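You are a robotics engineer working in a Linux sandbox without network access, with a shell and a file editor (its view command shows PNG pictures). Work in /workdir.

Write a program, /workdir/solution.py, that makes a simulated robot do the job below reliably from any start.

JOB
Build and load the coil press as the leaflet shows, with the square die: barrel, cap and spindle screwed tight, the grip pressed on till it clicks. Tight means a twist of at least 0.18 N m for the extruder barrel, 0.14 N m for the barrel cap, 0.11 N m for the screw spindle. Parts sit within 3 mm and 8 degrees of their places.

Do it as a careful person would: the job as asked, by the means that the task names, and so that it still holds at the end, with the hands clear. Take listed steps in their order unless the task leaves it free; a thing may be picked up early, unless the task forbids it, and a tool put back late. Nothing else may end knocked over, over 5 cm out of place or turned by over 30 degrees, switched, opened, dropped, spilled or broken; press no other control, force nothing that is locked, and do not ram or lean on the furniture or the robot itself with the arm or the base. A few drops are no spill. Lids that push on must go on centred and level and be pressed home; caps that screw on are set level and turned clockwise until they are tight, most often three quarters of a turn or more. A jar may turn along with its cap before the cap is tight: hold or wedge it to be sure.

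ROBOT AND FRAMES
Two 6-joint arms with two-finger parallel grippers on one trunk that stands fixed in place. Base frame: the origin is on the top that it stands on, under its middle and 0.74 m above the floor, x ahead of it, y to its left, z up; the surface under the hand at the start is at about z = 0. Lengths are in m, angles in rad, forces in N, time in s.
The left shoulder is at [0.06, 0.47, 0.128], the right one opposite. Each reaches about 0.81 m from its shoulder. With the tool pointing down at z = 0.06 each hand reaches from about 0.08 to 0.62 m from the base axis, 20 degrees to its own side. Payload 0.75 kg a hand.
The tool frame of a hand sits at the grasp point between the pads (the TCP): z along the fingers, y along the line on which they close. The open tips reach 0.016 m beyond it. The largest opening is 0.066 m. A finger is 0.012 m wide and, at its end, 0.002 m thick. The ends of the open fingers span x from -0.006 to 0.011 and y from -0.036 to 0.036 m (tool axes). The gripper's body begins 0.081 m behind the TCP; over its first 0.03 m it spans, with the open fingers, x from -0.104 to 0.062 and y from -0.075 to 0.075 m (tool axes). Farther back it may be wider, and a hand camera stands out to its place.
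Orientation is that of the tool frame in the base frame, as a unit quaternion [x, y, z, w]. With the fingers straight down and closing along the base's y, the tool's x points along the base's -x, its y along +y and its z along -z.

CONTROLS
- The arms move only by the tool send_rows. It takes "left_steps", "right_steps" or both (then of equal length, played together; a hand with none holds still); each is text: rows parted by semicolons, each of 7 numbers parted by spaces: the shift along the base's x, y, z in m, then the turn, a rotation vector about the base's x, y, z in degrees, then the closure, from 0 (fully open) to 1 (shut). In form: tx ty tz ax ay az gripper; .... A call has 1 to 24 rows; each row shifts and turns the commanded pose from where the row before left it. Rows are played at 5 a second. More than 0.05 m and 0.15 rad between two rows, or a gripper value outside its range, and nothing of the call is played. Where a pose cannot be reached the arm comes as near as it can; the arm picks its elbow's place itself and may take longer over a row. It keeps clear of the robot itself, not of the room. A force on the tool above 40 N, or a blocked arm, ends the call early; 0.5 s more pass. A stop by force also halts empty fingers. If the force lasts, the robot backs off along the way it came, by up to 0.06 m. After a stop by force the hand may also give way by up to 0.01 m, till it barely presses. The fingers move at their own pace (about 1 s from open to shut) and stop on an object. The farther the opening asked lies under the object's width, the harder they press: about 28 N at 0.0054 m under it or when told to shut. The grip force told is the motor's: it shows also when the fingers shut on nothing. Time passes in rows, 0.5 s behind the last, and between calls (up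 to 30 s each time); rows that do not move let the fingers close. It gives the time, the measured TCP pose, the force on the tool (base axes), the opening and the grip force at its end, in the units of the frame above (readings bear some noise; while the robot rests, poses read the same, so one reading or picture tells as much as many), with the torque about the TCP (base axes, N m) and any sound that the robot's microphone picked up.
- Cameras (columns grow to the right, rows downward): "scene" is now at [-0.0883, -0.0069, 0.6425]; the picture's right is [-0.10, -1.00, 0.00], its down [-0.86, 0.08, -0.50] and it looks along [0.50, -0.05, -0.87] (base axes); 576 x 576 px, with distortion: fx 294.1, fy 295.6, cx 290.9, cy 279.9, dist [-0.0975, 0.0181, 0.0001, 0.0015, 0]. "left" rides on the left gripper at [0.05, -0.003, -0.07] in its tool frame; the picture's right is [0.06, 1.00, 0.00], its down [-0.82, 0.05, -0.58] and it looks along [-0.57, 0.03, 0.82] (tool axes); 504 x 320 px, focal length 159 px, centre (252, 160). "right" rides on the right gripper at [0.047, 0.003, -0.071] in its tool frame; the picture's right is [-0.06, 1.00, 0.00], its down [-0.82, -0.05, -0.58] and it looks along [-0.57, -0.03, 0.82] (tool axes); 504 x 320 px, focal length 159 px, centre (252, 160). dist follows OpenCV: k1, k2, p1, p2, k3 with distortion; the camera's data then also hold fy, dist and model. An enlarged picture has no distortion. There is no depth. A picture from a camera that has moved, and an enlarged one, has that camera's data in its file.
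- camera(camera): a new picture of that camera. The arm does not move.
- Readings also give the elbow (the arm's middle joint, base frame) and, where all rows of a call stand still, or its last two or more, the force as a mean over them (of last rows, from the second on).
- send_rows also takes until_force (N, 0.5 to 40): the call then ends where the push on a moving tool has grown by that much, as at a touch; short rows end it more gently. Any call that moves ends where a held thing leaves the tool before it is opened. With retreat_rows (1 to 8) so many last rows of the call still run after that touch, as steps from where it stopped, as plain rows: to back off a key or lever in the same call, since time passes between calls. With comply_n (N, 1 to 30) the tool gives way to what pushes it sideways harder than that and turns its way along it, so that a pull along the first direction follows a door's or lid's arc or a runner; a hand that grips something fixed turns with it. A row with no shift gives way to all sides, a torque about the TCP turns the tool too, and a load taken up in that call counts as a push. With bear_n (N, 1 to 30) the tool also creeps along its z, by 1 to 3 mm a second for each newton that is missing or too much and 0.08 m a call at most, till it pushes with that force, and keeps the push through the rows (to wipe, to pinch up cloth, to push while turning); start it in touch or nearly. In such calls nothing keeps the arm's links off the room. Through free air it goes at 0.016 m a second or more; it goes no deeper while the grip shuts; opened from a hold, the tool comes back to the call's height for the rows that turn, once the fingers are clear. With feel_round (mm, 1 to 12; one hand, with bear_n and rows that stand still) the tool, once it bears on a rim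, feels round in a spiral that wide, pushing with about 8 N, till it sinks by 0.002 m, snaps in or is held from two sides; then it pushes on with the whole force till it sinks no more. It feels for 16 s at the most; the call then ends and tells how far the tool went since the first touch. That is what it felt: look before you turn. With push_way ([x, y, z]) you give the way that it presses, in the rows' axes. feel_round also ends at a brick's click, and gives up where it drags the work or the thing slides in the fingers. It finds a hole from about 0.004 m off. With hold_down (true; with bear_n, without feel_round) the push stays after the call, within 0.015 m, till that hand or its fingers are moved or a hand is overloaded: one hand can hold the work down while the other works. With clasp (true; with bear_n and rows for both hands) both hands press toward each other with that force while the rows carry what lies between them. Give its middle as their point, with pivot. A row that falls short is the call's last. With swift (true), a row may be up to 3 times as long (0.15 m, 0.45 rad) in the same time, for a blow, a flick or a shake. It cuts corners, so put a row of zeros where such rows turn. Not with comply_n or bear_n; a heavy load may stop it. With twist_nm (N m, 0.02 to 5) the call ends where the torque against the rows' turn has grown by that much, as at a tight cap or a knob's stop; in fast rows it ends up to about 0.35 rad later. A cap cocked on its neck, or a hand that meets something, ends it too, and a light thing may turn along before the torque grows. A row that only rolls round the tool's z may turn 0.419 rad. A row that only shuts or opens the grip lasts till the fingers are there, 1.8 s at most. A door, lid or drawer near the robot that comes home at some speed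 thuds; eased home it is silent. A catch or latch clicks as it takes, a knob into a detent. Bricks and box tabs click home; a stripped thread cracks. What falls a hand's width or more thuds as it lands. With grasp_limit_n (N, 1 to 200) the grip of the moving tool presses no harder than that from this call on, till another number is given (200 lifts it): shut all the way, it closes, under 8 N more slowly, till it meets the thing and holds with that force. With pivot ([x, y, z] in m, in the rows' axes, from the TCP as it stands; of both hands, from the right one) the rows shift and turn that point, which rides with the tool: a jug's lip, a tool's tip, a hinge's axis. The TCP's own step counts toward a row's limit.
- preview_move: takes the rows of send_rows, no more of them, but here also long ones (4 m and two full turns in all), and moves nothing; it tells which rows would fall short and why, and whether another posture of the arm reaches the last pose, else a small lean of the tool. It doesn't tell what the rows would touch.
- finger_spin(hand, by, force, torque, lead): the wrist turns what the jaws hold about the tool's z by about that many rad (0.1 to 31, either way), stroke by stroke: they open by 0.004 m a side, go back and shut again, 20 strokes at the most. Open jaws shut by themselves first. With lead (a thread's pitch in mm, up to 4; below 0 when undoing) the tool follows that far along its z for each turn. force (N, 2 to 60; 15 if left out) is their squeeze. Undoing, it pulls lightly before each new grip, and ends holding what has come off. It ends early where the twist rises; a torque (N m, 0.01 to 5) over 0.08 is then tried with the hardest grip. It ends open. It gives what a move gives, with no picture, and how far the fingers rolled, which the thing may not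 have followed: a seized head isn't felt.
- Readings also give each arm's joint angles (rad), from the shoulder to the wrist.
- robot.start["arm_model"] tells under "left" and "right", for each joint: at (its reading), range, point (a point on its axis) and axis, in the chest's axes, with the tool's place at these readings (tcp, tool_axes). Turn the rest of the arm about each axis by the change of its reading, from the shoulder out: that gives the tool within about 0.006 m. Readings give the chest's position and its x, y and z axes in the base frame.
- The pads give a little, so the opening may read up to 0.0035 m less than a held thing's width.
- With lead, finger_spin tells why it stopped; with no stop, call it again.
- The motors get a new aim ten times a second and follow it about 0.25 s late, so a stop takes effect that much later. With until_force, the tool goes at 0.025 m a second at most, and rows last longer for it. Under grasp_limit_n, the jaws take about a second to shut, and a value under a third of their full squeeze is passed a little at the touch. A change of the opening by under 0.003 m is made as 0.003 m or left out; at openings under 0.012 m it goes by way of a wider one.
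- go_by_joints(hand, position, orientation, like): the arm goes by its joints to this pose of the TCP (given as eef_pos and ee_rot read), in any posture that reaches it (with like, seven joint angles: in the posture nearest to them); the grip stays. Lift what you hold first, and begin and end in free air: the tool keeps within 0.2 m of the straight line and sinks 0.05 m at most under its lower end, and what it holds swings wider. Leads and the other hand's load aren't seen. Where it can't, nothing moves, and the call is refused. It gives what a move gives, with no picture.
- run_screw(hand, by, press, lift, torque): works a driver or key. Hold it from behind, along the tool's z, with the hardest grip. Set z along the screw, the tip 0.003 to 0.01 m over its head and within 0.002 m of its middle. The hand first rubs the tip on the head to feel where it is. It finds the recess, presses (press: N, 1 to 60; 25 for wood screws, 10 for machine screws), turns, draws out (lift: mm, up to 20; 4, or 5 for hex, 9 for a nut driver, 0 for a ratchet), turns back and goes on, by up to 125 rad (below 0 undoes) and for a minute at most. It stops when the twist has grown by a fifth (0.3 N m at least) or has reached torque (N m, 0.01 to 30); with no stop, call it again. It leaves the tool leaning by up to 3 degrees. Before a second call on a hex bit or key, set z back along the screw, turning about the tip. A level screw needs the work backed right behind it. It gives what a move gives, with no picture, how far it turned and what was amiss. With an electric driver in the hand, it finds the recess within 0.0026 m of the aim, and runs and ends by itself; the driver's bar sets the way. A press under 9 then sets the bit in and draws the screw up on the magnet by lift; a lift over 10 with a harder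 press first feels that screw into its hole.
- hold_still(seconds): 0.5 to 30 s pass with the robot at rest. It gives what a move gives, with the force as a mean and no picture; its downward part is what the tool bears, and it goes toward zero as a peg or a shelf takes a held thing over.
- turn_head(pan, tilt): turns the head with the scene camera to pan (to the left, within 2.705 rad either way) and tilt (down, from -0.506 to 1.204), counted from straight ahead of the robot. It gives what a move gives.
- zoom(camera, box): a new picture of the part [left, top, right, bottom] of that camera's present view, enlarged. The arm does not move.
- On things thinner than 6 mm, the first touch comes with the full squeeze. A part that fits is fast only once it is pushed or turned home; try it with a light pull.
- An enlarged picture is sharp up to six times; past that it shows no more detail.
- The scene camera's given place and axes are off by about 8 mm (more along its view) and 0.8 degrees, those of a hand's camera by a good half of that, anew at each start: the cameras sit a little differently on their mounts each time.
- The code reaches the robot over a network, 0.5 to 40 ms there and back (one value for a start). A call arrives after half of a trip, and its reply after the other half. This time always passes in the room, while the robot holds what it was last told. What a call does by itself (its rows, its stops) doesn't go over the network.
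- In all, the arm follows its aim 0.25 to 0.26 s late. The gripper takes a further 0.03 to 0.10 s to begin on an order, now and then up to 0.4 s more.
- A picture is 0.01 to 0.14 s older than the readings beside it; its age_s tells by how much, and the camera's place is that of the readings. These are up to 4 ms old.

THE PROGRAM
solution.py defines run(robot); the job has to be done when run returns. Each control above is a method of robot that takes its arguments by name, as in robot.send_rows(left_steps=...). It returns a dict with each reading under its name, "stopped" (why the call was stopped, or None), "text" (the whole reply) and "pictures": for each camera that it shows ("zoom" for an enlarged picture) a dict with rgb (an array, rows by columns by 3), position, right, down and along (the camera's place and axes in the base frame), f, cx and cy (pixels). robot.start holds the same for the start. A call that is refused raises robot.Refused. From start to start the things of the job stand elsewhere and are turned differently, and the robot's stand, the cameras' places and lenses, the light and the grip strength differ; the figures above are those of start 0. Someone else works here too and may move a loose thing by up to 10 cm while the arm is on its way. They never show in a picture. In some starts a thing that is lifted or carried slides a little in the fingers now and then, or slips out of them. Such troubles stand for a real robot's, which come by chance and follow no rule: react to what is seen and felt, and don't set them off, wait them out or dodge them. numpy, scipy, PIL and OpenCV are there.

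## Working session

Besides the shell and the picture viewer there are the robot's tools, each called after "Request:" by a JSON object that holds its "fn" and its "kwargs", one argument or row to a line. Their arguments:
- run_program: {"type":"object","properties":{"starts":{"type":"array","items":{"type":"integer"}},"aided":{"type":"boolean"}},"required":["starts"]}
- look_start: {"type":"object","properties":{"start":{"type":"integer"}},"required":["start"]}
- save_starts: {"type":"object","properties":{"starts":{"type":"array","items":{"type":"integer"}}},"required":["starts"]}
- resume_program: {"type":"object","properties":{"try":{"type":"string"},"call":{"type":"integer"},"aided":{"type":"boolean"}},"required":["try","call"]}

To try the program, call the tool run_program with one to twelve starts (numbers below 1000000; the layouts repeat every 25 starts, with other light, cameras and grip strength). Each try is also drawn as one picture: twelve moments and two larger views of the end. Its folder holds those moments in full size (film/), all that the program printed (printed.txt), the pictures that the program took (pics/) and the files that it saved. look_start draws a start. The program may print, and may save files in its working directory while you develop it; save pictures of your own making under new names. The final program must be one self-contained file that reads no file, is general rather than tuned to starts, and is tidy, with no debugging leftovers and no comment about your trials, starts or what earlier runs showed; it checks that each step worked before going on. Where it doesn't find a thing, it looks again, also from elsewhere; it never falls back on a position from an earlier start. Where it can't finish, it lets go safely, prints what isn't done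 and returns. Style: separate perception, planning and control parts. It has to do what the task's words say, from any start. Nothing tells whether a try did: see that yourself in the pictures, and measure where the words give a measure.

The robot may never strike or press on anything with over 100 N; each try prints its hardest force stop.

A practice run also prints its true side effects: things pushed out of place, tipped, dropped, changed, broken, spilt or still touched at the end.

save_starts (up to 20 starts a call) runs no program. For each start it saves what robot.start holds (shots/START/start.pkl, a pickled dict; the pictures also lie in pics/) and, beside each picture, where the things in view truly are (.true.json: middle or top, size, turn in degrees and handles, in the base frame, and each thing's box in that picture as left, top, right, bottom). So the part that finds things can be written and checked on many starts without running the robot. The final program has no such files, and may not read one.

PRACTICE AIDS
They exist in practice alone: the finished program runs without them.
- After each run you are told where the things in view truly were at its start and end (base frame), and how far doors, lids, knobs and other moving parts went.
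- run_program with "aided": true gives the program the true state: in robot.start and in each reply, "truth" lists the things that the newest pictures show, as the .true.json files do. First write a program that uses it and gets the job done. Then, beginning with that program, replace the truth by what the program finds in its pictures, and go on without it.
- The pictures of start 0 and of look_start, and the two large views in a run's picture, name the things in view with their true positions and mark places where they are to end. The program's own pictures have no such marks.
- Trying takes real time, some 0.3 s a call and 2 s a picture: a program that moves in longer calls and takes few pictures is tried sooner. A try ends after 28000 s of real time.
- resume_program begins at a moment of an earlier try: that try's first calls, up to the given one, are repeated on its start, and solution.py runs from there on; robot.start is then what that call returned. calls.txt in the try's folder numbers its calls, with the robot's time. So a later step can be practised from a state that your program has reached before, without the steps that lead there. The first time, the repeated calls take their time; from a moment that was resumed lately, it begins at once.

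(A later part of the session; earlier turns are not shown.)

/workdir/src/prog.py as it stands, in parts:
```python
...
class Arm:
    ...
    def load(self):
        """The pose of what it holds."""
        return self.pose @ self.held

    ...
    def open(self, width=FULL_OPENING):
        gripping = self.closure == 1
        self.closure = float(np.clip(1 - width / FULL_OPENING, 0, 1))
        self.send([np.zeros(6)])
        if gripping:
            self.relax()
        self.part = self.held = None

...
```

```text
truly, at the end (base frame, m): extruder stand middle [0.53, -0.076, 0.046], turned 90.0 degrees; sealing ring middle [0.53, -0.075, 0.064], turned 86.0 degrees; terracotta clay plug middle [0.53, -0.075, 0.098], turned -6.0 degrees; white clay plug middle [0.53, -0.076, 0.122], turned 8.0 degrees; extruder piston middle [0.53, -0.076, 0.144], turned -107.0 degrees; extruder barrel middle [0.53, -0.076, 0.114], turned -90.0 degrees; barrel cap middle [0.53, -0.076, 0.162], turned 56.0 degrees; screw spindle middle [0.53, -0.076, 0.193], turned -101.0 degrees; black hand grip middle [0.53, -0.076, 0.227], turned 77.0 degrees; blue towel middle [0.322, -0.541, 0.019], its own corners [[0.266, -0.623, 0.001], [0.216, -0.476, 0.002], [0.312, -0.466, 0.029], [0.437, -0.581, 0.001]], 25% lying open; teal t-shirt middle [0.409, 0.386, 0.028], its own corners (two of the hem, then the upper outer ends) [[0.466, 0.409, 0.002], [0.388, 0.387, 0.001], [0.349, 0.501, 0.001], [0.507, 0.296, 0.003]], the middle of its top edge [0.309, 0.392, 0.002], 23% lying open; folded teal t-shirt middle [0.546, 0.668, 0.031], turned 91.0 degrees; folded teal t-shirt middle [0.537, 0.663, 0.01], turned 89.0 degrees; round die middle [0.58, -0.365, 0.023], turned 90.0 degrees
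The sealing ring is in place.
The square die is in place.
Trouble: the extruder barrel does not lie as it was seen.
The extruder barrel is down and turns no more under a twist of 0.23 N m.
The extruder barrel is in place.
The terracotta clay plug is in place.
The white clay plug is in place.
The extruder piston is in place.
The barrel cap is down and turns no more under a twist of 0.18 N m.
The barrel cap is in place.
The screw spindle is down and turns no more under a twist of 0.14 N m.
The screw spindle is in place.
The black hand grip is in place.
The coil press is built and loaded.

start 1023: the program ran to its end; ended at 1653 s after 709 calls; force stops 0; side effects: none; picture: runs/068_start1023/film.png
truly, at the start (base frame, m): extruder stand middle [0.514, -0.097, 0.046], turned -80.0 degrees; sealing ring middle [0.489, -0.344, 0.023], turned 91.0 degrees; square die middle [0.578, -0.293, 0.023], turned 91.0 degrees; terracotta clay plug middle [0.415, -0.12, 0.024], turned 91.0 degrees; white clay plug middle [0.528, 0.143, 0.024], turned -21.0 degrees; extruder piston middle [0.606, 0.112, 0.022], turned -178.0 degrees; extruder barrel middle [0.49, -0.231, 0.037], turned 72.0 degrees; barrel cap middle [0.408, 0.03, 0.023], turned 94.0 degrees; screw spindle middle [0.512, 0.251, 0.024], turned 131.0 degrees; black hand grip middle [0.603, 0.276, 0.02], turned -169.0 degrees; coil press leaflet middle [0.204, -0.052, 0.133], turned 77.0 degrees; coil press ware board middle [0.504, -0.074, 0.02], turned 91.0 degrees; strap die middle [0.577, -0.223, 0.023], turned 91.0 degrees; round die middle [0.579, -0.363, 0.023], turned 91.0 degrees; teal t-shirt middle [0.382, 0.415, 0.035], its own corners (two of the hem, then the upper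 outer ends) [[0.462, 0.409, 0.002], [0.383, 0.389, 0.001], [0.364, 0.513, 0.001], [0.442, 0.341, 0.003]], the middle of its top edge [0.289, 0.467, 0.002], 18% lying open; blue towel middle [0.322, -0.541, 0.019], its own corners [[0.266, -0.623, 0.001], [0.216, -0.476, 0.002], [0.312, -0.466, 0.029], [0.437, -0.581, 0.001]], 25% lying open
truly, at the end (base frame, m): extruder stand middle [0.512, -0.098, 0.046], turned -80.0 degrees; sealing ring middle [0.512, -0.099, 0.064], turned 86.0 degrees; terracotta clay plug middle [0.511, -0.098, 0.098], turned 52.0 degrees; white clay plug middle [0.511, -0.098, 0.122], turned -80.0 degrees; extruder piston middle [0.511, -0.098, 0.144], turned 75.0 degrees; extruder barrel middle [0.512, -0.098, 0.114], turned -60.0 degrees; barrel cap middle [0.512, -0.098, 0.161], turned -93.0 degrees; screw spindle middle [0.512, -0.098, 0.193], turned -157.0 degrees; black hand grip middle [0.512, -0.098, 0.227], turned 139.0 degrees; blue towel middle [0.322, -0.541, 0.019], its own corners [[0.266, -0.623, 0.001], [0.216, -0.476, 0.002], [0.312, -0.466, 0.029], [0.437, -0.581, 0.001]], 25% lying open; teal t-shirt middle [0.382, 0.415, 0.035], its own corners (two of the hem, then the upper outer ends) [[0.462, 0.409, 0.002], [0.383, 0.389, 0.001], [0.364, 0.513, 0.001], [0.442, 0.341, 0.003]], the middle of its top edge [0.289, 0.467, 0.002], 18% lying open; folded teal t-shirt middle [0.546, 0.668, 0.031], turned 91.0 degrees; folded teal t-shirt middle [0.537, 0.663, 0.01], turned 89.0 degrees; round die middle [0.578, -0.364, 0.023], turned 91.0 degrees
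Trouble: the sealing ring slipped out of the fingers.
The sealing ring is in place.
The square die is in place.
The extruder barrel is down and turns no more under a twist of 0.23 N m.
The extruder barrel is in place.
The terracotta clay plug is in place.
The white clay plug is in place.
The extruder piston is in place.
The barrel cap is down and turns no more under a twist of 0.18 N m.
The barrel cap is in place.
Trouble: the right arm has no free way.
The screw spindle is down and turns no more under a twist of 0.14 N m.
The screw spindle is in place.
The black hand grip is in place.
The coil press is built and loaded.
```

View /workdir/runs/068_start1022/film.png

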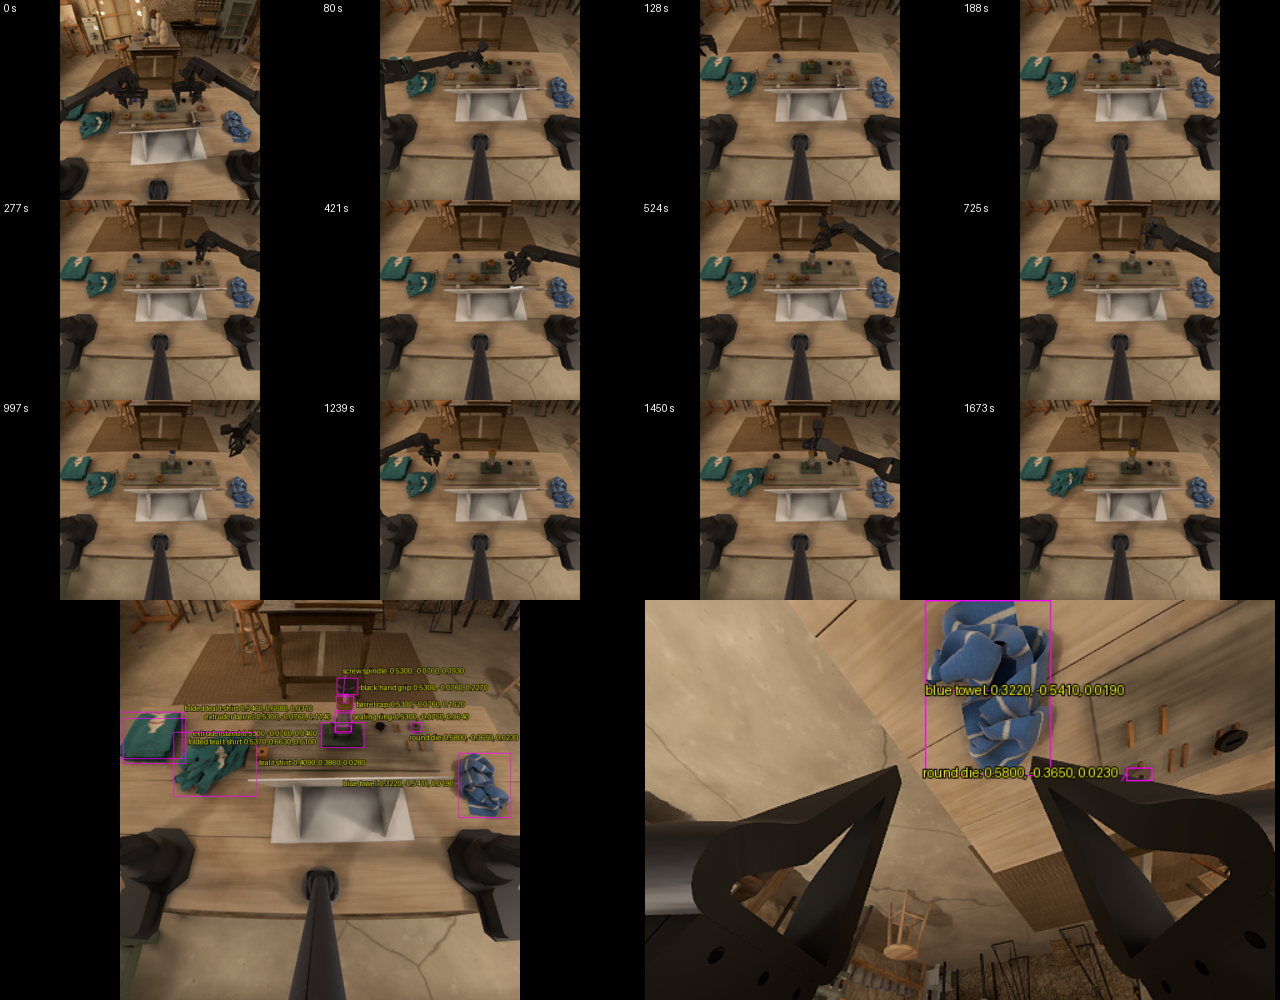

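```bash
cd /workdir; ls runs/068_start1022 runs/068_start1022/film; head -c 1500 runs/068_start1022/calls.txt; for r in runs/068_start10*; do echo $r $(grep -ci "click" $r/calls.txt) $(grep -ci "thud\|crack" $r/calls.txt); done; cat pm.py
```

```text
runs/068_start1022:
calls.txt
film
film.png
pics
printed.txt
solution.py

runs/068_start1022/film:
00_0s.png
01_80s.png
02_128s.png
03_188s.png
04_277s.png
05_421s.png
06_524s.png
07_725s.png
08_997s.png
09_1239s.png
10_1450s.png
11_1673s.png
1 1.8 s turn_head
2 1.8 s camera
3 7.2 s send_rows
4 10.9 s send_rows
5 16.4 s send_rows
6 20.1 s send_rows
7 20.1 s zoom
8 20.1 s zoom
9 20.2 s zoom
10 20.2 s zoom
11 20.3 s zoom
12 20.3 s zoom
13 35.4 s zoom
14 35.4 s zoom
15 35.5 s zoom
16 35.5 s zoom
17 35.6 s zoom
18 35.6 s zoom
19 70.9 s send_rows
20 74.3 s send_rows
21 74.3 s zoom
22 74.3 s zoom
23 80.3 s send_rows
24 85.7 s send_rows
25 87.7 s send_rows
26 87.7 s zoom
27 93.5 s send_rows
28 93.5 s zoom
29 97.4 s send_rows
30 97.4 s zoom
31 103.6 s send_rows
32 108.9 s send_rows
33 111.2 s send_rows
34 111.2 s zoom
35 117.2 s send_rows
36 117.2 s zoom
37 121.1 s send_rows
38 121.2 s zoom
39 127.6 s send_rows
40 131.1 s send_rows
41 136.5 s send_rows
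42 139.1 s send_rows
43 139.1 s zoom
44 139.1 s zoom
45 145.2 s send_rows
46 150.6 s send_rows
47 155.3 s send_rows
48 155.3 s zoom
49 161.6 s send_rows
50 164.3 s send_rows
51 164.3 s zoom
52 169.5 s send_rows
53 169.6 s zoom
54 175.7 s send_rows
55 176.8 s send_rows
56 176.8 s zoom
57 183.2 s send_rows
58 188.5 s send_rows
59 190.8 s send_rows
60 190.8 s zoom
61 197.3 s send_rows
62 202.0 s send_rows
63 202.1 s zoom
64 206.6 s send_rows
65 211.2 s send_rows
66 211.2 s zoom
67 215.2 s send_rows
68 218.8 s send_rows
69 218.8 s zoom
70 220.7 s send_rows
71 221.6 s send_rows
72 223.6 s send_rows
73 225.1 s send_rows
74 225.2 s zoom
75 231.5 s send_rows
76 232.5 s send_rows
77 232.5 s zoom
78 235.3 s send_rows
79 235.4 s zoom
80 238.3 s send_rows
81 239.2 s send_rows
82 240.1 runs/068_start1012 0 0
runs/068_start1013 0 0
runs/068_start1014 0 0
runs/068_start1015 0 0
runs/068_start1016 0 0
runs/068_start1017 0 0
runs/068_start1018 0 0
runs/068_start1019 0 0
runs/068_start1020 0 0
runs/068_start1021 0 0
runs/068_start1022 0 0
runs/068_start1023 0 0
import cv2,sys,numpy as np,glob
run=sys.argv[1]
ims=[]
for i in sys.argv[2:]:
    f=glob.glob(f'/workdir/runs/{run}/pics/{int(i):03d}_*.png')[0]
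    im=cv2.imread(f); k=min(504/im.shape[1],320/im.shape[0]); im=cv2.resize(im,None,fx=k,fy=k,interpolation=cv2.INTER_AREA)
    c=np.zeros((320,504,3),np.uint8); c[:im.shape[0],:im.shape[1]]=im
    cv2.putText(c,i,(3,15),0,0.5,(0,255,255),1); ims.append(c)
while len(ims)%3: ims.append(ims[0]*0)
cv2.imwrite('/workdir/view/a.png',np.vstack([np.hstack(ims[i:i+3]) for i in range(0,len(ims),3)]))
```

```bash
cd /workdir; awk '$2>1215 && $2<1330' runs/068_start1022/calls.txt | tr '\n' ';'; ls runs/068_start1022/pics/*.png | wc -l; ls runs/068_start1022/pics | grep png | sed -n '150,230p' | tr '\n' ' '; cat runs/068_start1022/pics/200_*.json | head -c 800
```

```text
537 1215.3 s send_rows;538 1220.7 s send_rows;539 1220.7 s zoom;540 1239.1 s send_rows;541 1241.7 s send_rows;542 1241.7 s zoom;543 1245.2 s send_rows;544 1246.1 s send_rows;545 1247.3 s send_rows;546 1248.8 s send_rows;547 1248.8 s zoom;548 1256.9 s send_rows;549 1256.9 s zoom;550 1259.9 s send_rows;551 1260.0 s zoom;552 1264.1 s send_rows;553 1265.0 s send_rows;554 1266.0 s send_rows;555 1266.9 s send_rows;556 1267.8 s send_rows;557 1268.8 s send_rows;558 1270.7 s send_rows;559 1271.8 s send_rows;560 1273.0 s send_rows;561 1274.7 s send_rows;562 1274.8 s zoom;563 1279.3 s send_rows;564 1281.1 s send_rows;565 1281.8 s send_rows;566 1287.4 s send_rows;567 1291.1 s send_rows;568 1296.7 s send_rows;569 1302.0 s send_rows;570 1304.7 s send_rows;571 1304.8 s zoom;572 1305.3 s zoom;573 1314.7 s send_rows;574 1319.6 s send_rows;575 1321.3 s send_rows;576 1321.3 s zoom;577 1326.3 s send_rows;578 1327.3 s send_rows;579 1329.2 s send_rows;156
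779_zoom.png 784_zoom.png 787_zoom.png 789_zoom.png 790_zoom.png 798_zoom.png 806_zoom.png cat: 'runs/068_start1022/pics/200_*.json': No such file or directory
```

```bash
cd /workdir; cat src/p3_planning.py
```

```text
# ======================================================================================
# Planning
# ======================================================================================

JOINTS = [0, 1, 3, 4, 5, 6]     # the readings list a third joint that these arms lack
LIMIT_MARGINS = np.array([0.17, 0.06, 0.17, 0.17, 0.17, 0.17])
DETOUR = 9                      # the cost of having to lay a part down once more
HOVER = 0.04                    # height from which the hand comes down on a thing


class Chain:
    """Kinematics of one arm: waist, shoulder, elbow and a spherical wrist."""

    def __init__(self, start, hand):
        model = start["arm_model"][hand]
        points = np.array(model["point"]) + start["chest position"]
        at = np.array(model["at"])[JOINTS]
        self.limits = np.array(model["range"])[JOINTS]
        self.sense = np.sign(model["axis"][0][2])
        self.shoulder = points[1]
        upper = points[3] - points[1]
        self.upper, self.fore = norm(upper), norm(points[5] - points[3])
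        self.hand = norm(np.add(model["tcp"], start["chest position"]) - points[5])
        self.crook = np.arctan2(upper @ heading(self.sense * at[0]), upper[2]) - at[1]

    def links(self, q):
        """The elbow's place, the wrist's place and the tool's pose."""
        waist = rot_z(self.sense * q[0])
        elbow = self.shoulder + waist @ rot_y(q[1] + self.crook)[:, 2] * self.upper
        forearm = waist @ rot_y(q[1] + q[2])
        wrist = elbow + forearm[:, 2] * self.fore
        R = forearm @ rot_z(self.sense * q[3]) @ rot_y(q[4]) @ rot_z(self.sense * q[5])
        return elbow, wrist, Pose(R, wrist + R[:, 2] * self.hand)

    def forward(self, q):
        return self.links(q)[2]

    def jacobian(self, q, point):
        """How a point of the tool frame shifts, and the tool turns, with each joint."""
        tool = self.forward(q)
        moved = [self.forward(q + nudge) for nudge in 1e-5 * np.eye(6)]
        return np.array([np.r_[pose(point) - tool(point), rotvec(pose.R @ tool.R.T)]
                         for pose in moved]).T / 1e-5

    def stretch(self, pose):
        """How much of its full length the arm needs for a pose."""
        return norm(pose.at(-self.hand) - self.shoulder) / (self.upper + self.fore)

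    def inverse(self, pose):
        """Joint angles for a pose, or as near to it as the arm stretches."""
        wrist = pose.at(-self.hand) - self.shoulder
        azimuth, out, span = np.arctan2(wrist[1], wrist[0]), norm(wrist[:2]), norm(wrist)
        cosine = (self.upper ** 2 + span ** 2 - self.fore ** 2) / (2 * self.upper * span)
        upper = np.arctan2(out, wrist[2]) - np.arccos(np.clip(cosine, -1, 1))
        fore = np.arctan2(out - self.upper * np.sin(upper), wrist[2] - self.upper * np.cos(upper))
        rest = (rot_z(azimuth) @ rot_y(fore)).T @ pose.R
        return np.array([self.sense * azimuth, upper - self.crook, fore - upper + self.crook,
                         self.sense * np.arctan2(rest[1, 2], rest[0, 2]),
                         np.arccos(np.clip(rest[2, 2], -1, 1)),
                         self.sense * np.arctan2(rest[2, 1], -rest[2, 0])])

    def strain(self, pose):
        """How awkward a pose is: 0 is easy, infinity is out of range or singular."""
        q, stretch = self.inverse(pose), self.stretch(pose)
        room = (np.minimum(q - self.limits[:, 0], self.limits[:, 1] - q) - LIMIT_MARGINS).min()
        if not 0.3 < stretch < 0.985 or room < 0 or q[4] < 0.2:
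            return np.inf
        return (12 * max(stretch - 0.87, 0) + 30 * max(stretch - 0.96, 0) + max(0.33 - room, 0)
                + 1.5 * max(0.6 - q[4], 0) + 0.1 * abs(q[3]) + 0.05 * abs(q[5]))

    def dead_band(self, q):
        """Each joint's mean of command minus reading, and half the width of its dead band."""
        _, wrist, tool = self.links(q)
        near, far = (np.array([wrist, tool.p]) - self.shoulder) @ heading(self.sense * q[0])
        lever = max(0.525 * near + 0.475 * far - 0.45, -0.25)
        return (np.array([0, -17.1 - 62.4 * lever, -10.6 - 15 * (far - near), 0, 0, 0]) / 1000,
                np.array([2.9, 18.7 + 28.3 * lever, 8.5, 1.8, 2.8, 3.3]) / 1000)

    def facing(self, point, lean=0.0, roll=0.0, swing=0.0):
        """A tool pose: pointing down, leant outward (or swung aside from that), rolled."""
        out = point - self.shoulder
        R = rot_z(np.arctan2(out[1], out[0]) + swing) @ rot_y(np.pi - lean) @ rot_z(roll)
        return Pose(R, point)


def hand_spheres(opening, load=()):
    """The gripper, and the points of what it holds, as rows of x, y, z, radius."""
    body = [(x, y, z) for x in np.linspace(-0.104, 0.062, 8) for y in np.linspace(-0.075, 0.075, 7)
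            for z in (-0.081, -0.111) if x > -0.06 or abs(y) < 0.04]
    fingers = np.hstack([np.vstack([TIPS + side * opening / 2 * Y, finger_points(opening, side)])
                         for side in (1, -1)])
    points = np.vstack([fingers.reshape(-1, 3), np.reshape(load, (-1, 3))])
    bulges = [(0.05, 0, -0.07, 0.017), (-0.075, 0, -0.125, 0.035), (0, 0, -0.135, 0.05),
              (0, 0, -0.17, 0.045)]
    return np.vstack([np.column_stack([points, np.zeros(len(points))]),
                      np.column_stack([body, np.full(len(body), 0.003)]), bulges])


def arm_spheres(chain, q, hand):
    elbow, wrist, tool = chain.links(q)
    flanks = np.outer([0.026, -0.026], heading(chain.sense * q[0] + np.pi / 2))
    upper_arm = [np.linspace([*elbow + flank, 0.04], [*chain.shoulder + flank, 0.04], 10)[:-3]
                 for flank in flanks]
    return np.vstack([np.column_stack([tool(hand[:, :3]), hand[:, 3]]),
                      np.linspace([*wrist, 0.045], [*elbow, 0.045], 9), *upper_arm])


class World:
    """Where everything stands, as far as it is known."""

    def __init__(self):
        self.places = {}        # pose of each loose or built-in part, and of the fixtures
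        self.built = []
        self.mishaps = []       # tool poses at which looking for or grasping a part has failed

    def press(self):
        """The shape of the press's top parts as built so far, in the stand's frame."""
        layers = [STAND, *self.built]
        drawn = [part for part in layers if part is STAND or part.thread][-2:]
        return stacked([(part.shape, part.seat) for part in drawn],
                       [(part.shape, part.seat) for part in layers if part not in drawn])

    def floor(self, points, margin=0.0):
        """The height of the table or the board under points, the board widened by a margin."""
        local = np.abs(self.places[BOARD].inv(points))
        return BOARD.height * (local < BOARD.shape.bounds[1] + margin)[..., :2].all(-1)

    def rested(self, part, pose, eye, leeway):
        """A sighted pose, moved along the line of sight to within a leeway of the floor."""
        if (np.abs(self.places[STAND].inv(part.middle(pose))) < STAND.shape.bounds[1])[:2].all():
            return pose
        points, sight = pose(part.shape.hull), part.middle(pose) - eye
        sunk = (self.floor(points, -0.006) - points[:, 2]).max()
        raised = (points[:, 2] - self.floor(points, 0.006)).min()
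        lift = max(sunk - leeway / 2, 0) - max(raised - leeway - 0.009 * (part in RAILS), 0)
        return pose.shifted(lift * sight / min(sight[2], -0.5 * norm(sight)))

    def neighbours(self, part, gap):
        """The small things that are less than a gap away from a loose part."""
        outline = self.places[part](part.shape.hull)
        return [other for other, pose in self.places.items()
                if other in ORDER + BYSTANDERS and other not in [part, *self.built]
                and other.shape.distance(pose.inv(outline)).min() < gap]

    def may_lean(self, part, pose):
        """Whether rails, the board's edge or a thing next to it could prop a part up."""
        outline = pose(part.shape.hull)
        spheres = np.column_stack([outline, np.zeros(len(outline))])
        at_edge = self.floor(outline, 0.004).max() > self.floor(outline, -0.004).min()
        return part in RAILS or at_edge or self.clearance(spheres, [part, BOARD], False) < 0.003

    def misgiving(self, tool):
        """How often something has gone wrong at a tool pose like this one."""
        return sum(norm(tool.p - other.p) < 0.06 and (tool.R * other.R).sum() > 2.75
                   for other in self.mishaps)

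    def move_press(self, stand):
        self.places[STAND] = stand
        self.places.update({part: stand.shifted(part.seat * Z) for part in self.built})

    def clearance(self, spheres, ignore=(), table=True):
        """The least gap, up to 0.1, between the spheres and any thing not ignored."""
        points, radii = spheres[:, :3], spheres[:, 3]
        gap = min(float((points[:, 2] - radii).min()), 0.1) if table else 0.1
        for thing, pose in self.places.items():
            if thing not in ignore:
                local = pose.inv(points)
                low, high = thing.shape.bounds
                near = np.maximum(low - local, local - high).max(1) - radii < gap
                if near.any():
                    gap = min(gap, float((thing.shape.distance(local[near]) - radii[near]).min()))
        return gap


def joint_span(a, b):
    return float((np.abs(b - a) * [2.2, 2.2, 1.6, 1, 1, 0.8]).max())


def grasp(part, azimuth, lean, side=1):
    """A tool pose in a part's frame, leaning from its axis; the ring is taken by its wall."""
    R = rot_z(azimuth) @ rot_y(np.pi - lean)
    height = part.hold - ((TIPS - PINCH) @ R[2]).min()
    return Pose(R, height * Z) @ Pose(p=side * 0.02515 * Y * (part is RING) - PINCH)


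def grasps(part, pose):
    """Ways to take a part from above: a cost, its pose with x turned downhill, a grasp of that."""
    leans = np.radians([-142, -131, -120, -105, -90, -78, -65, -50, -35, -20, 0, 15, 24, 32, 40, 46,
                        52, 56, 59.5, 62, 65, 71, 77, 90, 105, 120, 131, 142])
    for end in ends(part, pose):
        if abs(end.axis[2]) < 0.9 and part is not DIE:
            end = end @ Pose(rot_z(np.arctan2(-end.R[2, 1], -end.R[2, 0])))
        upright = end.axis[2] > 0.75
        spare = part.height - part.hold - 0.006 if upright and part.stands else 0
        rises = np.arange(0, *((0.04, 0.013) if part is BARREL else (max(spare, 0.001), 0.0039)))
        for azimuth, lean, side in product(around(36 if upright else 72), leans,
                                           (1, -1)[:1 + (part is RING)]):
            way = grasp(part, azimuth, lean, side)
            R = end.R @ way.R
            slant = np.arccos(-R[2, 2].clip(-1, 1))
            if slant < 1.14 and abs(R[2, 1]) < 0.5:
                cost = (1.5 * abs(R[2, 1]) + 0.4 * slant + 20 * max(slant - 1.06, 0)
                        + 0.5 * max(way.R[2, 0], 0))
                for rise in rises:
                    yield cost + 100 * rise, end, way.shifted(rise * Z)


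def bearing(tool):
    """The azimuth that a tool faces, square to the line on which its fingers close."""
    return float(np.arctan2(-tool.R[0, 1], tool.R[1, 1]))


def approach_width(part, spare=0.016):
    return min(part.width + spare, FULL_OPENING)


@dataclass
class Carry:
    """A way to bring a part from one pose to another in one grasp."""
    cost: float
    source: Pose = None
    grasp: Pose = None
    target: Pose = None
    opening: float = None       # of the fingers as they come down on it


class Planner:
    """Finds postures, routes and grasps for one arm that keep clear of the world."""

    def __init__(self, world, arm):
        self.world, self.arm, self.chain = world, arm, arm.chain
        self.hand = arm.spheres()
        self.efforts, self.known = {}, {}       # what has been worked out already

    def gap(self, q, hand=None, ignore=()):
        """The least gap between the arm and the world, or between its hand and its pedestal."""
        hand = self.hand if hand is None else hand
        spheres = arm_spheres(self.chain, q, hand)
        own = PEDESTAL.distance(spheres[:len(hand), :3] - self.chain.shoulder * [1, 1, 0])
        return min(self.world.clearance(spheres, ignore), (own - hand[:, 3]).min())

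    def route(self, goal):
        """Joint postures that lead to the goal posture, raising the arm where need be, or None."""
        start = self.arm.q
        ends = [(q, min(self.gap(q), 0.025) - 0.003) for q in (start, goal)]

        def clear(a, b, margin):
            return all(self.gap(q) >= min(margin, *(gap + 0.06 * joint_span(q, end)
                                                    for end, gap in ends))
                       for q in np.linspace(a, b, 2 + int(joint_span(a, b) / 0.05)))

        def raised(q, by):
            return np.clip(q + by * np.array([0, -1, 0.2, 0, 0.5, 0]), *self.chain.limits.T)

        lifts = sorted(product((0, 0.12, 0.25, 0.45, 0.7), repeat=2), key=sum)
        detours = [[raised(start, a), raised(goal, b)] for a, b in lifts]
        chance = np.random.default_rng(0)
        for a, b in lifts[3:] * 3:
            via = raised((start + goal) / 2, 0.4) + chance.normal(0, 0.3, 6) * [1, 1, 1, 0, 0, 0]
            detours.append([raised(start, a), via, raised(goal, b)])
        for margin, detour in product((0.025, 0.012, 0.004), detours):
            corners = [start, *detour, goal]
            if all(clear(a, b, margin) for a, b in zip(corners, corners[1:])):
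                return corners[1:]
        return None

    def escape(self):
        """A tool pose next to the present one at which the arm has more room."""
        steps = 0.015 * np.array(list(product((0, -1, 1), (0, -1, 1), (1, 0))))
        return max(map(self.arm.pose.shifted, steps),
                   key=lambda tool: self.gap(self.chain.inverse(tool)))

    def viewpoints(self, point, distances=(0.085, 0.13, 0.2), slant=0.0):
        """Tool poses from which the hand's camera sees a point well, the easiest first.

        slant is the angle from the vertical that the line of sight should have at least.
        """
        found = []
        for distance, lean, roll, swing in product(distances, (0, 0.3, 0.6, 0.9),
                                                   np.arange(-3, 4) * 0.85, (0, -0.7, 0.7)):
            tool = self.chain.facing(point, lean, roll, swing) @ Pose(p=(-0.015, 0, -distance))
            askew = angle_between(point - tool(self.arm.mount.p), -Z)
            cost = (self.chain.strain(tool) + 0.6 * max(askew - 0.4, 5 * (slant - askew), 0)
                    + 0.2 * lean + 3 * distance + 0.5 * self.world.misgiving(tool))
            if ((lean or not swing) and cost < np.inf and askew < 1.05
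                    and self.gap(self.chain.inverse(tool)) > 0.03):
                found.append((cost, tool))
        return [tool for _, tool in sorted(found, key=lambda entry: entry[0])]

    def overviews(self, point):
        """Tool poses from which the hand's camera looks nearly straight down on a point."""
        found, inward = [], unit((self.chain.shoulder - point) * [1, 1, 0])
        for slant, lean, roll, swing in product((0.1, 0.2, 0.3), (0, 0.3, 0.6, 0.9, 1.1),
                                                np.arange(-6, 7) * 0.45, (0, -0.6, 0.6)):
            R = self.chain.facing(point, lean, roll, swing).R
            tool = Pose(R, point + 0.1 * (Z + slant * inward) - R @ self.arm.mount.p)
            view = self.arm.outlook(tool)
            off_centre = np.abs(2 * view.project(point) / view.size - 1).max()
            cost = self.chain.strain(tool) + 3 * slant + 0.5 * off_centre
            if cost < np.inf and off_centre < 0.7 and self.gap(self.chain.inverse(tool)) > 0.015:
                if self.arm.mask(view, tool).shows(view.project([point]))[0]:
                    found.append((cost, tool))
        return [tool for _, tool in sorted(found, key=lambda entry: entry[0])]

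    def vantages(self, tool, shape, pose, level):
        """Poses near a tool pose that show a shape past the load, above all from a level up."""
        aside, found = tool.R[:, 1], []
        for side, back, up in product((0, 0.035, -0.035, 0.065, -0.065), (0, 0.03, 0.06, -0.03),
                                      (0.02, 0.045, 0.07)):
            near = tool.shifted(side * aside - back * np.cross(aside, Z) + up * Z)
            if self.chain.strain(near) < np.inf and self.gap(self.chain.inverse(near)) > 0.008:
                view = self.arm.mask(self.arm.outlook(near), near)
                points, pixels, _ = edges_in_picture(view, shape, pose, 3)
                shown = view.shows(pixels)
                steep = unit(view.pose.p - [*pose.p[:2], level])[2]
                worth = shown.mean() + np.mean([0, *shown[points[:, 2] > level]]) + min(steep, 0.55)
                found.append((5 * norm(near.p - tool.p) - worth, near))
        return [near for _, near in sorted(found, key=lambda entry: entry[0])]

    def has_room(self, part, tool, opening=None, hover=HOVER):
        """Whether the hand can come straight down to a part at this tool pose, and shut."""
        margin = min(part.hold / 2, 0.002)
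        hand = np.vstack([hand_spheres(opening or approach_width(part)),
                          hand_spheres(part.width)[:20]])
        return all(self.chain.strain(tool.shifted(up * Z)) < np.inf
                   and self.gap(self.chain.inverse(tool.shifted(up * Z)), hand, [part]) > margin
                   for up in (0, hover / 2, hover))

    def reaches(self, part, spot):
        """Whether the hand can come down on a spot at all."""
        return any(self.has_room(part, self.chain.facing(spot + 0.03 * Z, lean, 0, swing))
                   for lean, swing in product((0.7, 1.0, 0.4), (0, 0.5, -0.5, 1, -1)))

    def effort(self, part, tool):
        """The cost of letting a part go at this tool pose; it is infinite without room."""
        key = (part, *np.round(np.r_[200 * tool.p, 20 * tool.R[:, :2].ravel()]))
        if key not in self.efforts:
            cost = self.chain.strain(tool) + 0.3 * angle_between(tool.axis, -Z)
            hover = HOVER if tool.p[2] < 0.15 else HOVER / 2     # high up, the reach is short
            fits = cost < np.inf and self.has_room(part, tool.shifted(0.004 * Z), None, hover)
            self.efforts[key] = cost if fits else np.inf
        return self.efforts[key]

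    def first_turn(self, part, tool):
        """Cost and angle of turning a part in the grasp that brought it, till its thread takes."""
        options, worst = [], 0
        for angle in (0, 0.5, 1):
            turned = tool.turned(rot_z(-angle), self.world.places[STAND].p)
            worst = max(worst, self.effort(part, turned)) if worst < np.inf else worst
            options.append((worst + 1.2 * (1 - angle), angle))
        return min(options)

    def setting(self, part, way, targets):
        """The cost and pose of the easiest target for a part in this grasp."""
        def cost(target):
            if part.thread and target.p[2] > part.entry:    # on the press
                return self.first_turn(part, target @ way)[0]
            return self.effort(part, target @ way)

        return min(((cost(target), target) for target in targets), key=lambda pair: pair[0],
                   default=(np.inf, None))

    def picks(self, part, source):
        """The grasps that the hand has room for, as carries with no target, the easiest first."""
        outline = source(part.shape.hull)
        lift = np.clip((self.world.floor(outline) - outline[:, 2]).max(), 0, 0.003) * Z
        options = []
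        for cost, end, way in grasps(part, source):
            cost += self.chain.strain(end @ way) + 0.7 * self.world.misgiving(end @ way)
            options += [Carry(cost + extra, end, way, opening=approach_width(part, spare))
                        for extra, spare in ((0, 0.016), (1.5, 0.006)) if cost < np.inf]
        for pick in sorted(options, key=lambda pick: pick.cost):
            if self.has_room(part, (pick.source @ pick.grasp).shifted(lift), pick.opening):
                yield pick

    def carry(self, part, source, targets):
        """The easiest way to take a part to one of the targets(grasp); its cost may be infinite."""
        self.known[source], picks = tee(self.known.get(source) or self.picks(part, source))
        best = Carry(np.inf)
        for pick in picks:
            if pick.cost + 0.2 >= best.cost:
                break
            setting, target = self.setting(part, pick.grasp, targets(pick.grasp))
            best = min(best, replace(pick, cost=pick.cost + 1.5 * setting, target=target),
                       key=lambda carry: carry.cost)
        return best

    def upright(self, point, way, swings=(0, 18, -18, 34, -34, 50, -50, 70, -70, 150, -150)):
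        """Upright poses at a point that turn a grasp of the part to various bearings."""
        ahead = bearing(self.chain.facing(point))
        return [Pose(rot_z(ahead + swing - bearing(way)), point) for swing in np.radians(swings)]

    def entries(self, part, way):
        """The poses in which a part in this grasp can begin to enter the press."""
        stand = self.world.places[STAND]
        if part is DIE:
            return [Pose(rot_z(yaw), stand.at(part.entry)) for yaw in around(4, stand.yaw)]
        if part is RING:    # it is drawn taut across the arm, where that is soft
            return self.upright(stand.at(part.entry), way, (0, 15, -15, 30, -30))
        return self.upright(stand.at(part.entry), way)

    def delivery(self, part, source):
        """The easiest way to take a part straight to the press, with the camera above its rim."""
        def targets(way):
            return self.entries(part, way) if way.axis[2] < (-0.42 if part.stands else -0.3) else []

        return self.carry(part, source, targets)

    def unloading(self):
        """A way to set the load down on any free spot, held as it is, whatever its attitude."""
        part, held = self.arm.part, self.arm.held
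        for lean, spot in product((0.6, 0.3, 0.9, 0), free_spots(self.world, part, [self.arm])):
            load = self.chain.facing(spot, lean) @ held
            load = load.shifted(spot - [*part.middle(load)[:2], load(part.shape.hull)[:, 2].min()])
            if self.has_room(part, (load @ held.inv).shifted(0.004 * Z)):
                return Carry(0, None, held.inv, load)
        raise Trouble(f"there is no room to put down the {part.name}")

    def stroke(self, part, pose):
        """Lean, first bearing and angle of a long and easy stroke for screwing a part."""
        ahead, found = bearing(self.chain.facing(pose.p)), []
        for lean, half, swing in product(np.radians([15, 24, 32, 40, 48, 56]),
                                         (0.75, 0.6, 0.45, 0.3), (0, 0.3, -0.3)):
            tools = [Pose(p=pose.p) @ grasp(part, ahead + swing + k * half, lean)
                     for k in (1, 0.5, 0, -0.5, -1)]
            cost = max(map(self.chain.strain, tools)) - 1.5 * half + 0.2 * lean
            found.append((cost, tools, (lean, ahead + swing + half, 2 * half)))
        for cost, tools, stroke in sorted(found, key=lambda entry: entry[0]):
            if cost < np.inf and all(self.has_room(part, tool) for tool in tools):
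                return stroke
        raise Trouble(f"the hand has no room to turn the {part.name}")


def free_spots(world, part, arms):
    """Places of the board with room for a part, the one that the arms reach best first."""
    board, found = world.places[BOARD], []
    radius = max(part.shape.bounds[1][0], part.height / 2)
    for x, y in product(np.arange(-0.3, 0.301, 0.02), np.arange(-0.11, 0.111, 0.02)):
        spot = board([x, y, BOARD.height])
        room = world.clearance(np.array([[*spot + 0.02 * Z, 0]]), [part, BOARD], False) - radius
        if room > 0.012 and abs(y) + radius < 0.135:
            reach = max(norm(spot - arm.chain.shoulder) for arm in arms)
            found.append((reach - 1.5 * min(room, 0.045), spot))
    spots = []
    for _, spot in sorted(found, key=lambda entry: entry[0]):
        if all(norm(spot - other) > 0.035 for other in spots):
            spots.append(spot)
    return spots


def ferrying(world, part, arm, builder, limit=np.inf):
    """The easiest way for an arm to lay a part where the builder, or itself, can take it on.

    Its cost is infinite if there is none under the limit.
    """
    mover, taker = Planner(world, arm), Planner(world, builder)
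    stages = [(spot, taker) for spot in free_spots(world, part, [arm, builder])
              if mover.reaches(part, spot) and taker.reaches(part, spot)][:10]
    if arm is not builder:
        stages += [(spot, mover) for spot in free_spots(world, part, [arm])
                   if mover.reaches(part, spot)][:4]
    level = Pose(rot_y(np.pi / 2), (-part.height / 2, 0, part.shape.bounds[1][0]))
    choices = [([Pose(p=spot)], taker) for spot, taker in stages if part.stands]
    upright = arm.held.axis[2] < -0.3 if arm.part else world.places[part].axis[2] > 0.75
    if part.lies and not (part in UNDERSIDES and upright):     # these may topple from their rims
        choices += [([Pose(rot_z(yaw), spot) @ level for yaw in around(12)], taker)
                    for spot, taker in stages]
    best = Carry(np.inf)
    for count, (rests, taker) in enumerate(choices):
        if min(best.cost, limit) < min(2.4 + 0.4 * count, DETOUR):
            break
        for rest in rests:
            def targets(way):
                if rest.axis[2] > 0.9:
                    return mover.upright(rest.p, way)
                return [rest @ Pose(rot_z(turn - bearing(way))) for turn in around(2)]

            if arm.part:
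                cost, target = mover.setting(part, arm.held.inv, targets(arm.held.inv))
                carry = Carry(1.5 * cost, None, arm.held.inv, target)
            else:
                carry = mover.carry(part, world.places[part], targets)
            if carry.cost + 0.5 < min(best.cost, limit):
                carry.cost = max(carry.cost, 1.2) + min(taker.delivery(part, rest).cost, DETOUR)
                best = carry if carry.cost < min(best.cost, limit) else best
    return best
```

```bash
cd /workdir; ls runs/068_start1022/pics | grep png | tr '\n' ' ' | cut -c1-2500; python - <<'E'
import json,glob
for f in sorted(glob.glob('/workdir/runs/068_start1022/pics/*.json'))[95:125]:
    d=json.load(open(f)); print(f.split('/')[-1], {k:(d[k] if not isinstance(d[k],list) else [round(x,3) for x in d[k]]) for k in d if k in('position','t','time')})
E
```

```text
000_left.png 000_right.png 000_scene.png 002_scene.png 009_zoom.png 010_zoom.png 011_zoom.png 012_zoom.png 013_zoom.png 014_zoom.png 015_zoom.png 017_zoom.png 018_zoom.png 019_zoom.png 020_zoom.png 021_zoom.png 025_zoom.png 026_zoom.png 032_zoom.png 035_zoom.png 037_zoom.png 043_zoom.png 046_zoom.png 048_zoom.png 055_zoom.png 056_zoom.png 062_zoom.png 066_zoom.png 068_zoom.png 072_zoom.png 077_zoom.png 081_zoom.png 084_zoom.png 088_zoom.png 093_zoom.png 097_zoom.png 099_zoom.png 113_zoom.png 120_zoom.png 125_zoom.png 129_zoom.png 135_zoom.png 138_zoom.png 140_zoom.png 149_zoom.png 154_zoom.png 157_zoom.png 161_zoom.png 162_zoom.png 163_zoom.png 164_zoom.png 165_zoom.png 169_zoom.png 170_zoom.png 171_zoom.png 172_zoom.png 173_zoom.png 174_zoom.png 179_zoom.png 184_zoom.png 189_zoom.png 194_zoom.png 201_zoom.png 205_zoom.png 211_zoom.png 214_zoom.png 217_zoom.png 224_zoom.png 232_zoom.png 256_zoom.png 279_zoom.png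 291_zoom.png 304_zoom.png 310_zoom.png 315_zoom.png 320_zoom.png 322_zoom.png 324_zoom.png 330_zoom.png 337_zoom.png 343_zoom.png 344_zoom.png 345_zoom.png 348_zoom.png 356_zoom.png 359_zoom.png 361_zoom.png 367_zoom.png 376_zoom.png 377_zoom.png 383_zoom.png 384_zoom.png 387_zoom.png 392_zoom.png 395_zoom.png 405_zoom.png 408_zoom.png 412_zoom.png 415_zoom.png 417_zoom.png 422_zoom.png 428_zoom.png 435_zoom.png 436_zoom.png 439_zoom.png 444_zoom.png 446_zoom.png 458_zoom.png 459_zoom.png 463_zoom.png 468_zoom.png 470_zoom.png 472_zoom.png 480_zoom.png 488_zoom.png 510_zoom.png 533_zoom.png 558_zoom.png 569_zoom.png 580_zoom.png 587_zoom.png 591_zoom.png 596_zoom.png 598_zoom.png 600_zoom.png 611_zoom.png 621_zoom.png 622_zoom.png 626_zoom.png 648_zoom.png 671_zoom.png 693_zoom.png 704_zoom.png 717_zoom.png 729_zoom.png 738_zoom.png 739_zoom.png 740_zoom.png 741_zoom.png 743_zoom.png 744_zoom.png 748_zoom.png 755_zoom.png 757_zoom.png 768_zoom.png 769_zoom.png 770_zoom.png 774_zoom.png 775_zoom.png 779_zoom.png 784_zoom.png 787_zoom.png 789_zoom.png 790_zoom.png 798_zoom.png 806_zoom.png 
405_zoom.json {'position': [0.347, -0.087, 0.159]}
408_zoom.json {'position': [0.39, -0.119, 0.106]}
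412_zoom.json {'position': [0.391, -0.116, 0.106]}
415_zoom.json {'position': [0.367, -0.112, 0.265]}
417_zoom.json {'position': [0.459, -0.121, 0.237]}
422_zoom.json {'position': [0.456, -0.121, 0.208]}
428_zoom.json {'position': [0.512, -0.068, 0.259]}
435_zoom.json {'position': [0.384, 0.113, 0.167]}
436_zoom.json {'position': [0.384, 0.113, 0.167]}
439_zoom.json {'position': [0.384, 0.118, 0.124]}
444_zoom.json {'position': [0.387, 0.116, 0.121]}
446_zoom.json {'position': [0.377, 0.069, 0.128]}
458_zoom.json {'position': [0.41, -0.029, 0.224]}
459_zoom.json {'position': [0.41, -0.028, 0.224]}
463_zoom.json {'position': [0.394, -0.079, 0.092]}
468_zoom.json {'position': [0.394, -0.078, 0.089]}
470_zoom.json {'position': [0.426, -0.165, 0.22]}
472_zoom.json {'position': [0.497, -0.156, 0.221]}
480_zoom.json {'position': [0.436, -0.087, 0.199]}
488_zoom.json {'position': [0.495, -0.154, 0.19]}
510_zoom.json {'position': [0.498, -0.155, 0.191]}
533_zoom.json {'position': [0.498, -0.154, 0.192]}
558_zoom.json {'position': [0.499, -0.156, 0.191]}
569_zoom.json {'position': [0.498, -0.156, 0.194]}
580_zoom.json {'position': [0.499, -0.153, 0.195]}
587_zoom.json {'position': [0.448, 0.334, 0.174]}
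591_zoom.json {'position': [0.473, 0.3, 0.148]}
596_zoom.json {'position': [0.474, 0.298, 0.146]}
598_zoom.json {'position': [0.382, -0.047, 0.235]}
600_zoom.json {'position': [0.462, -0.021, 0.235]}
```

```bash
cd /workdir; python pm.py 068_start1022 587 591 596 598 600 611
```

```text
(no output)
```

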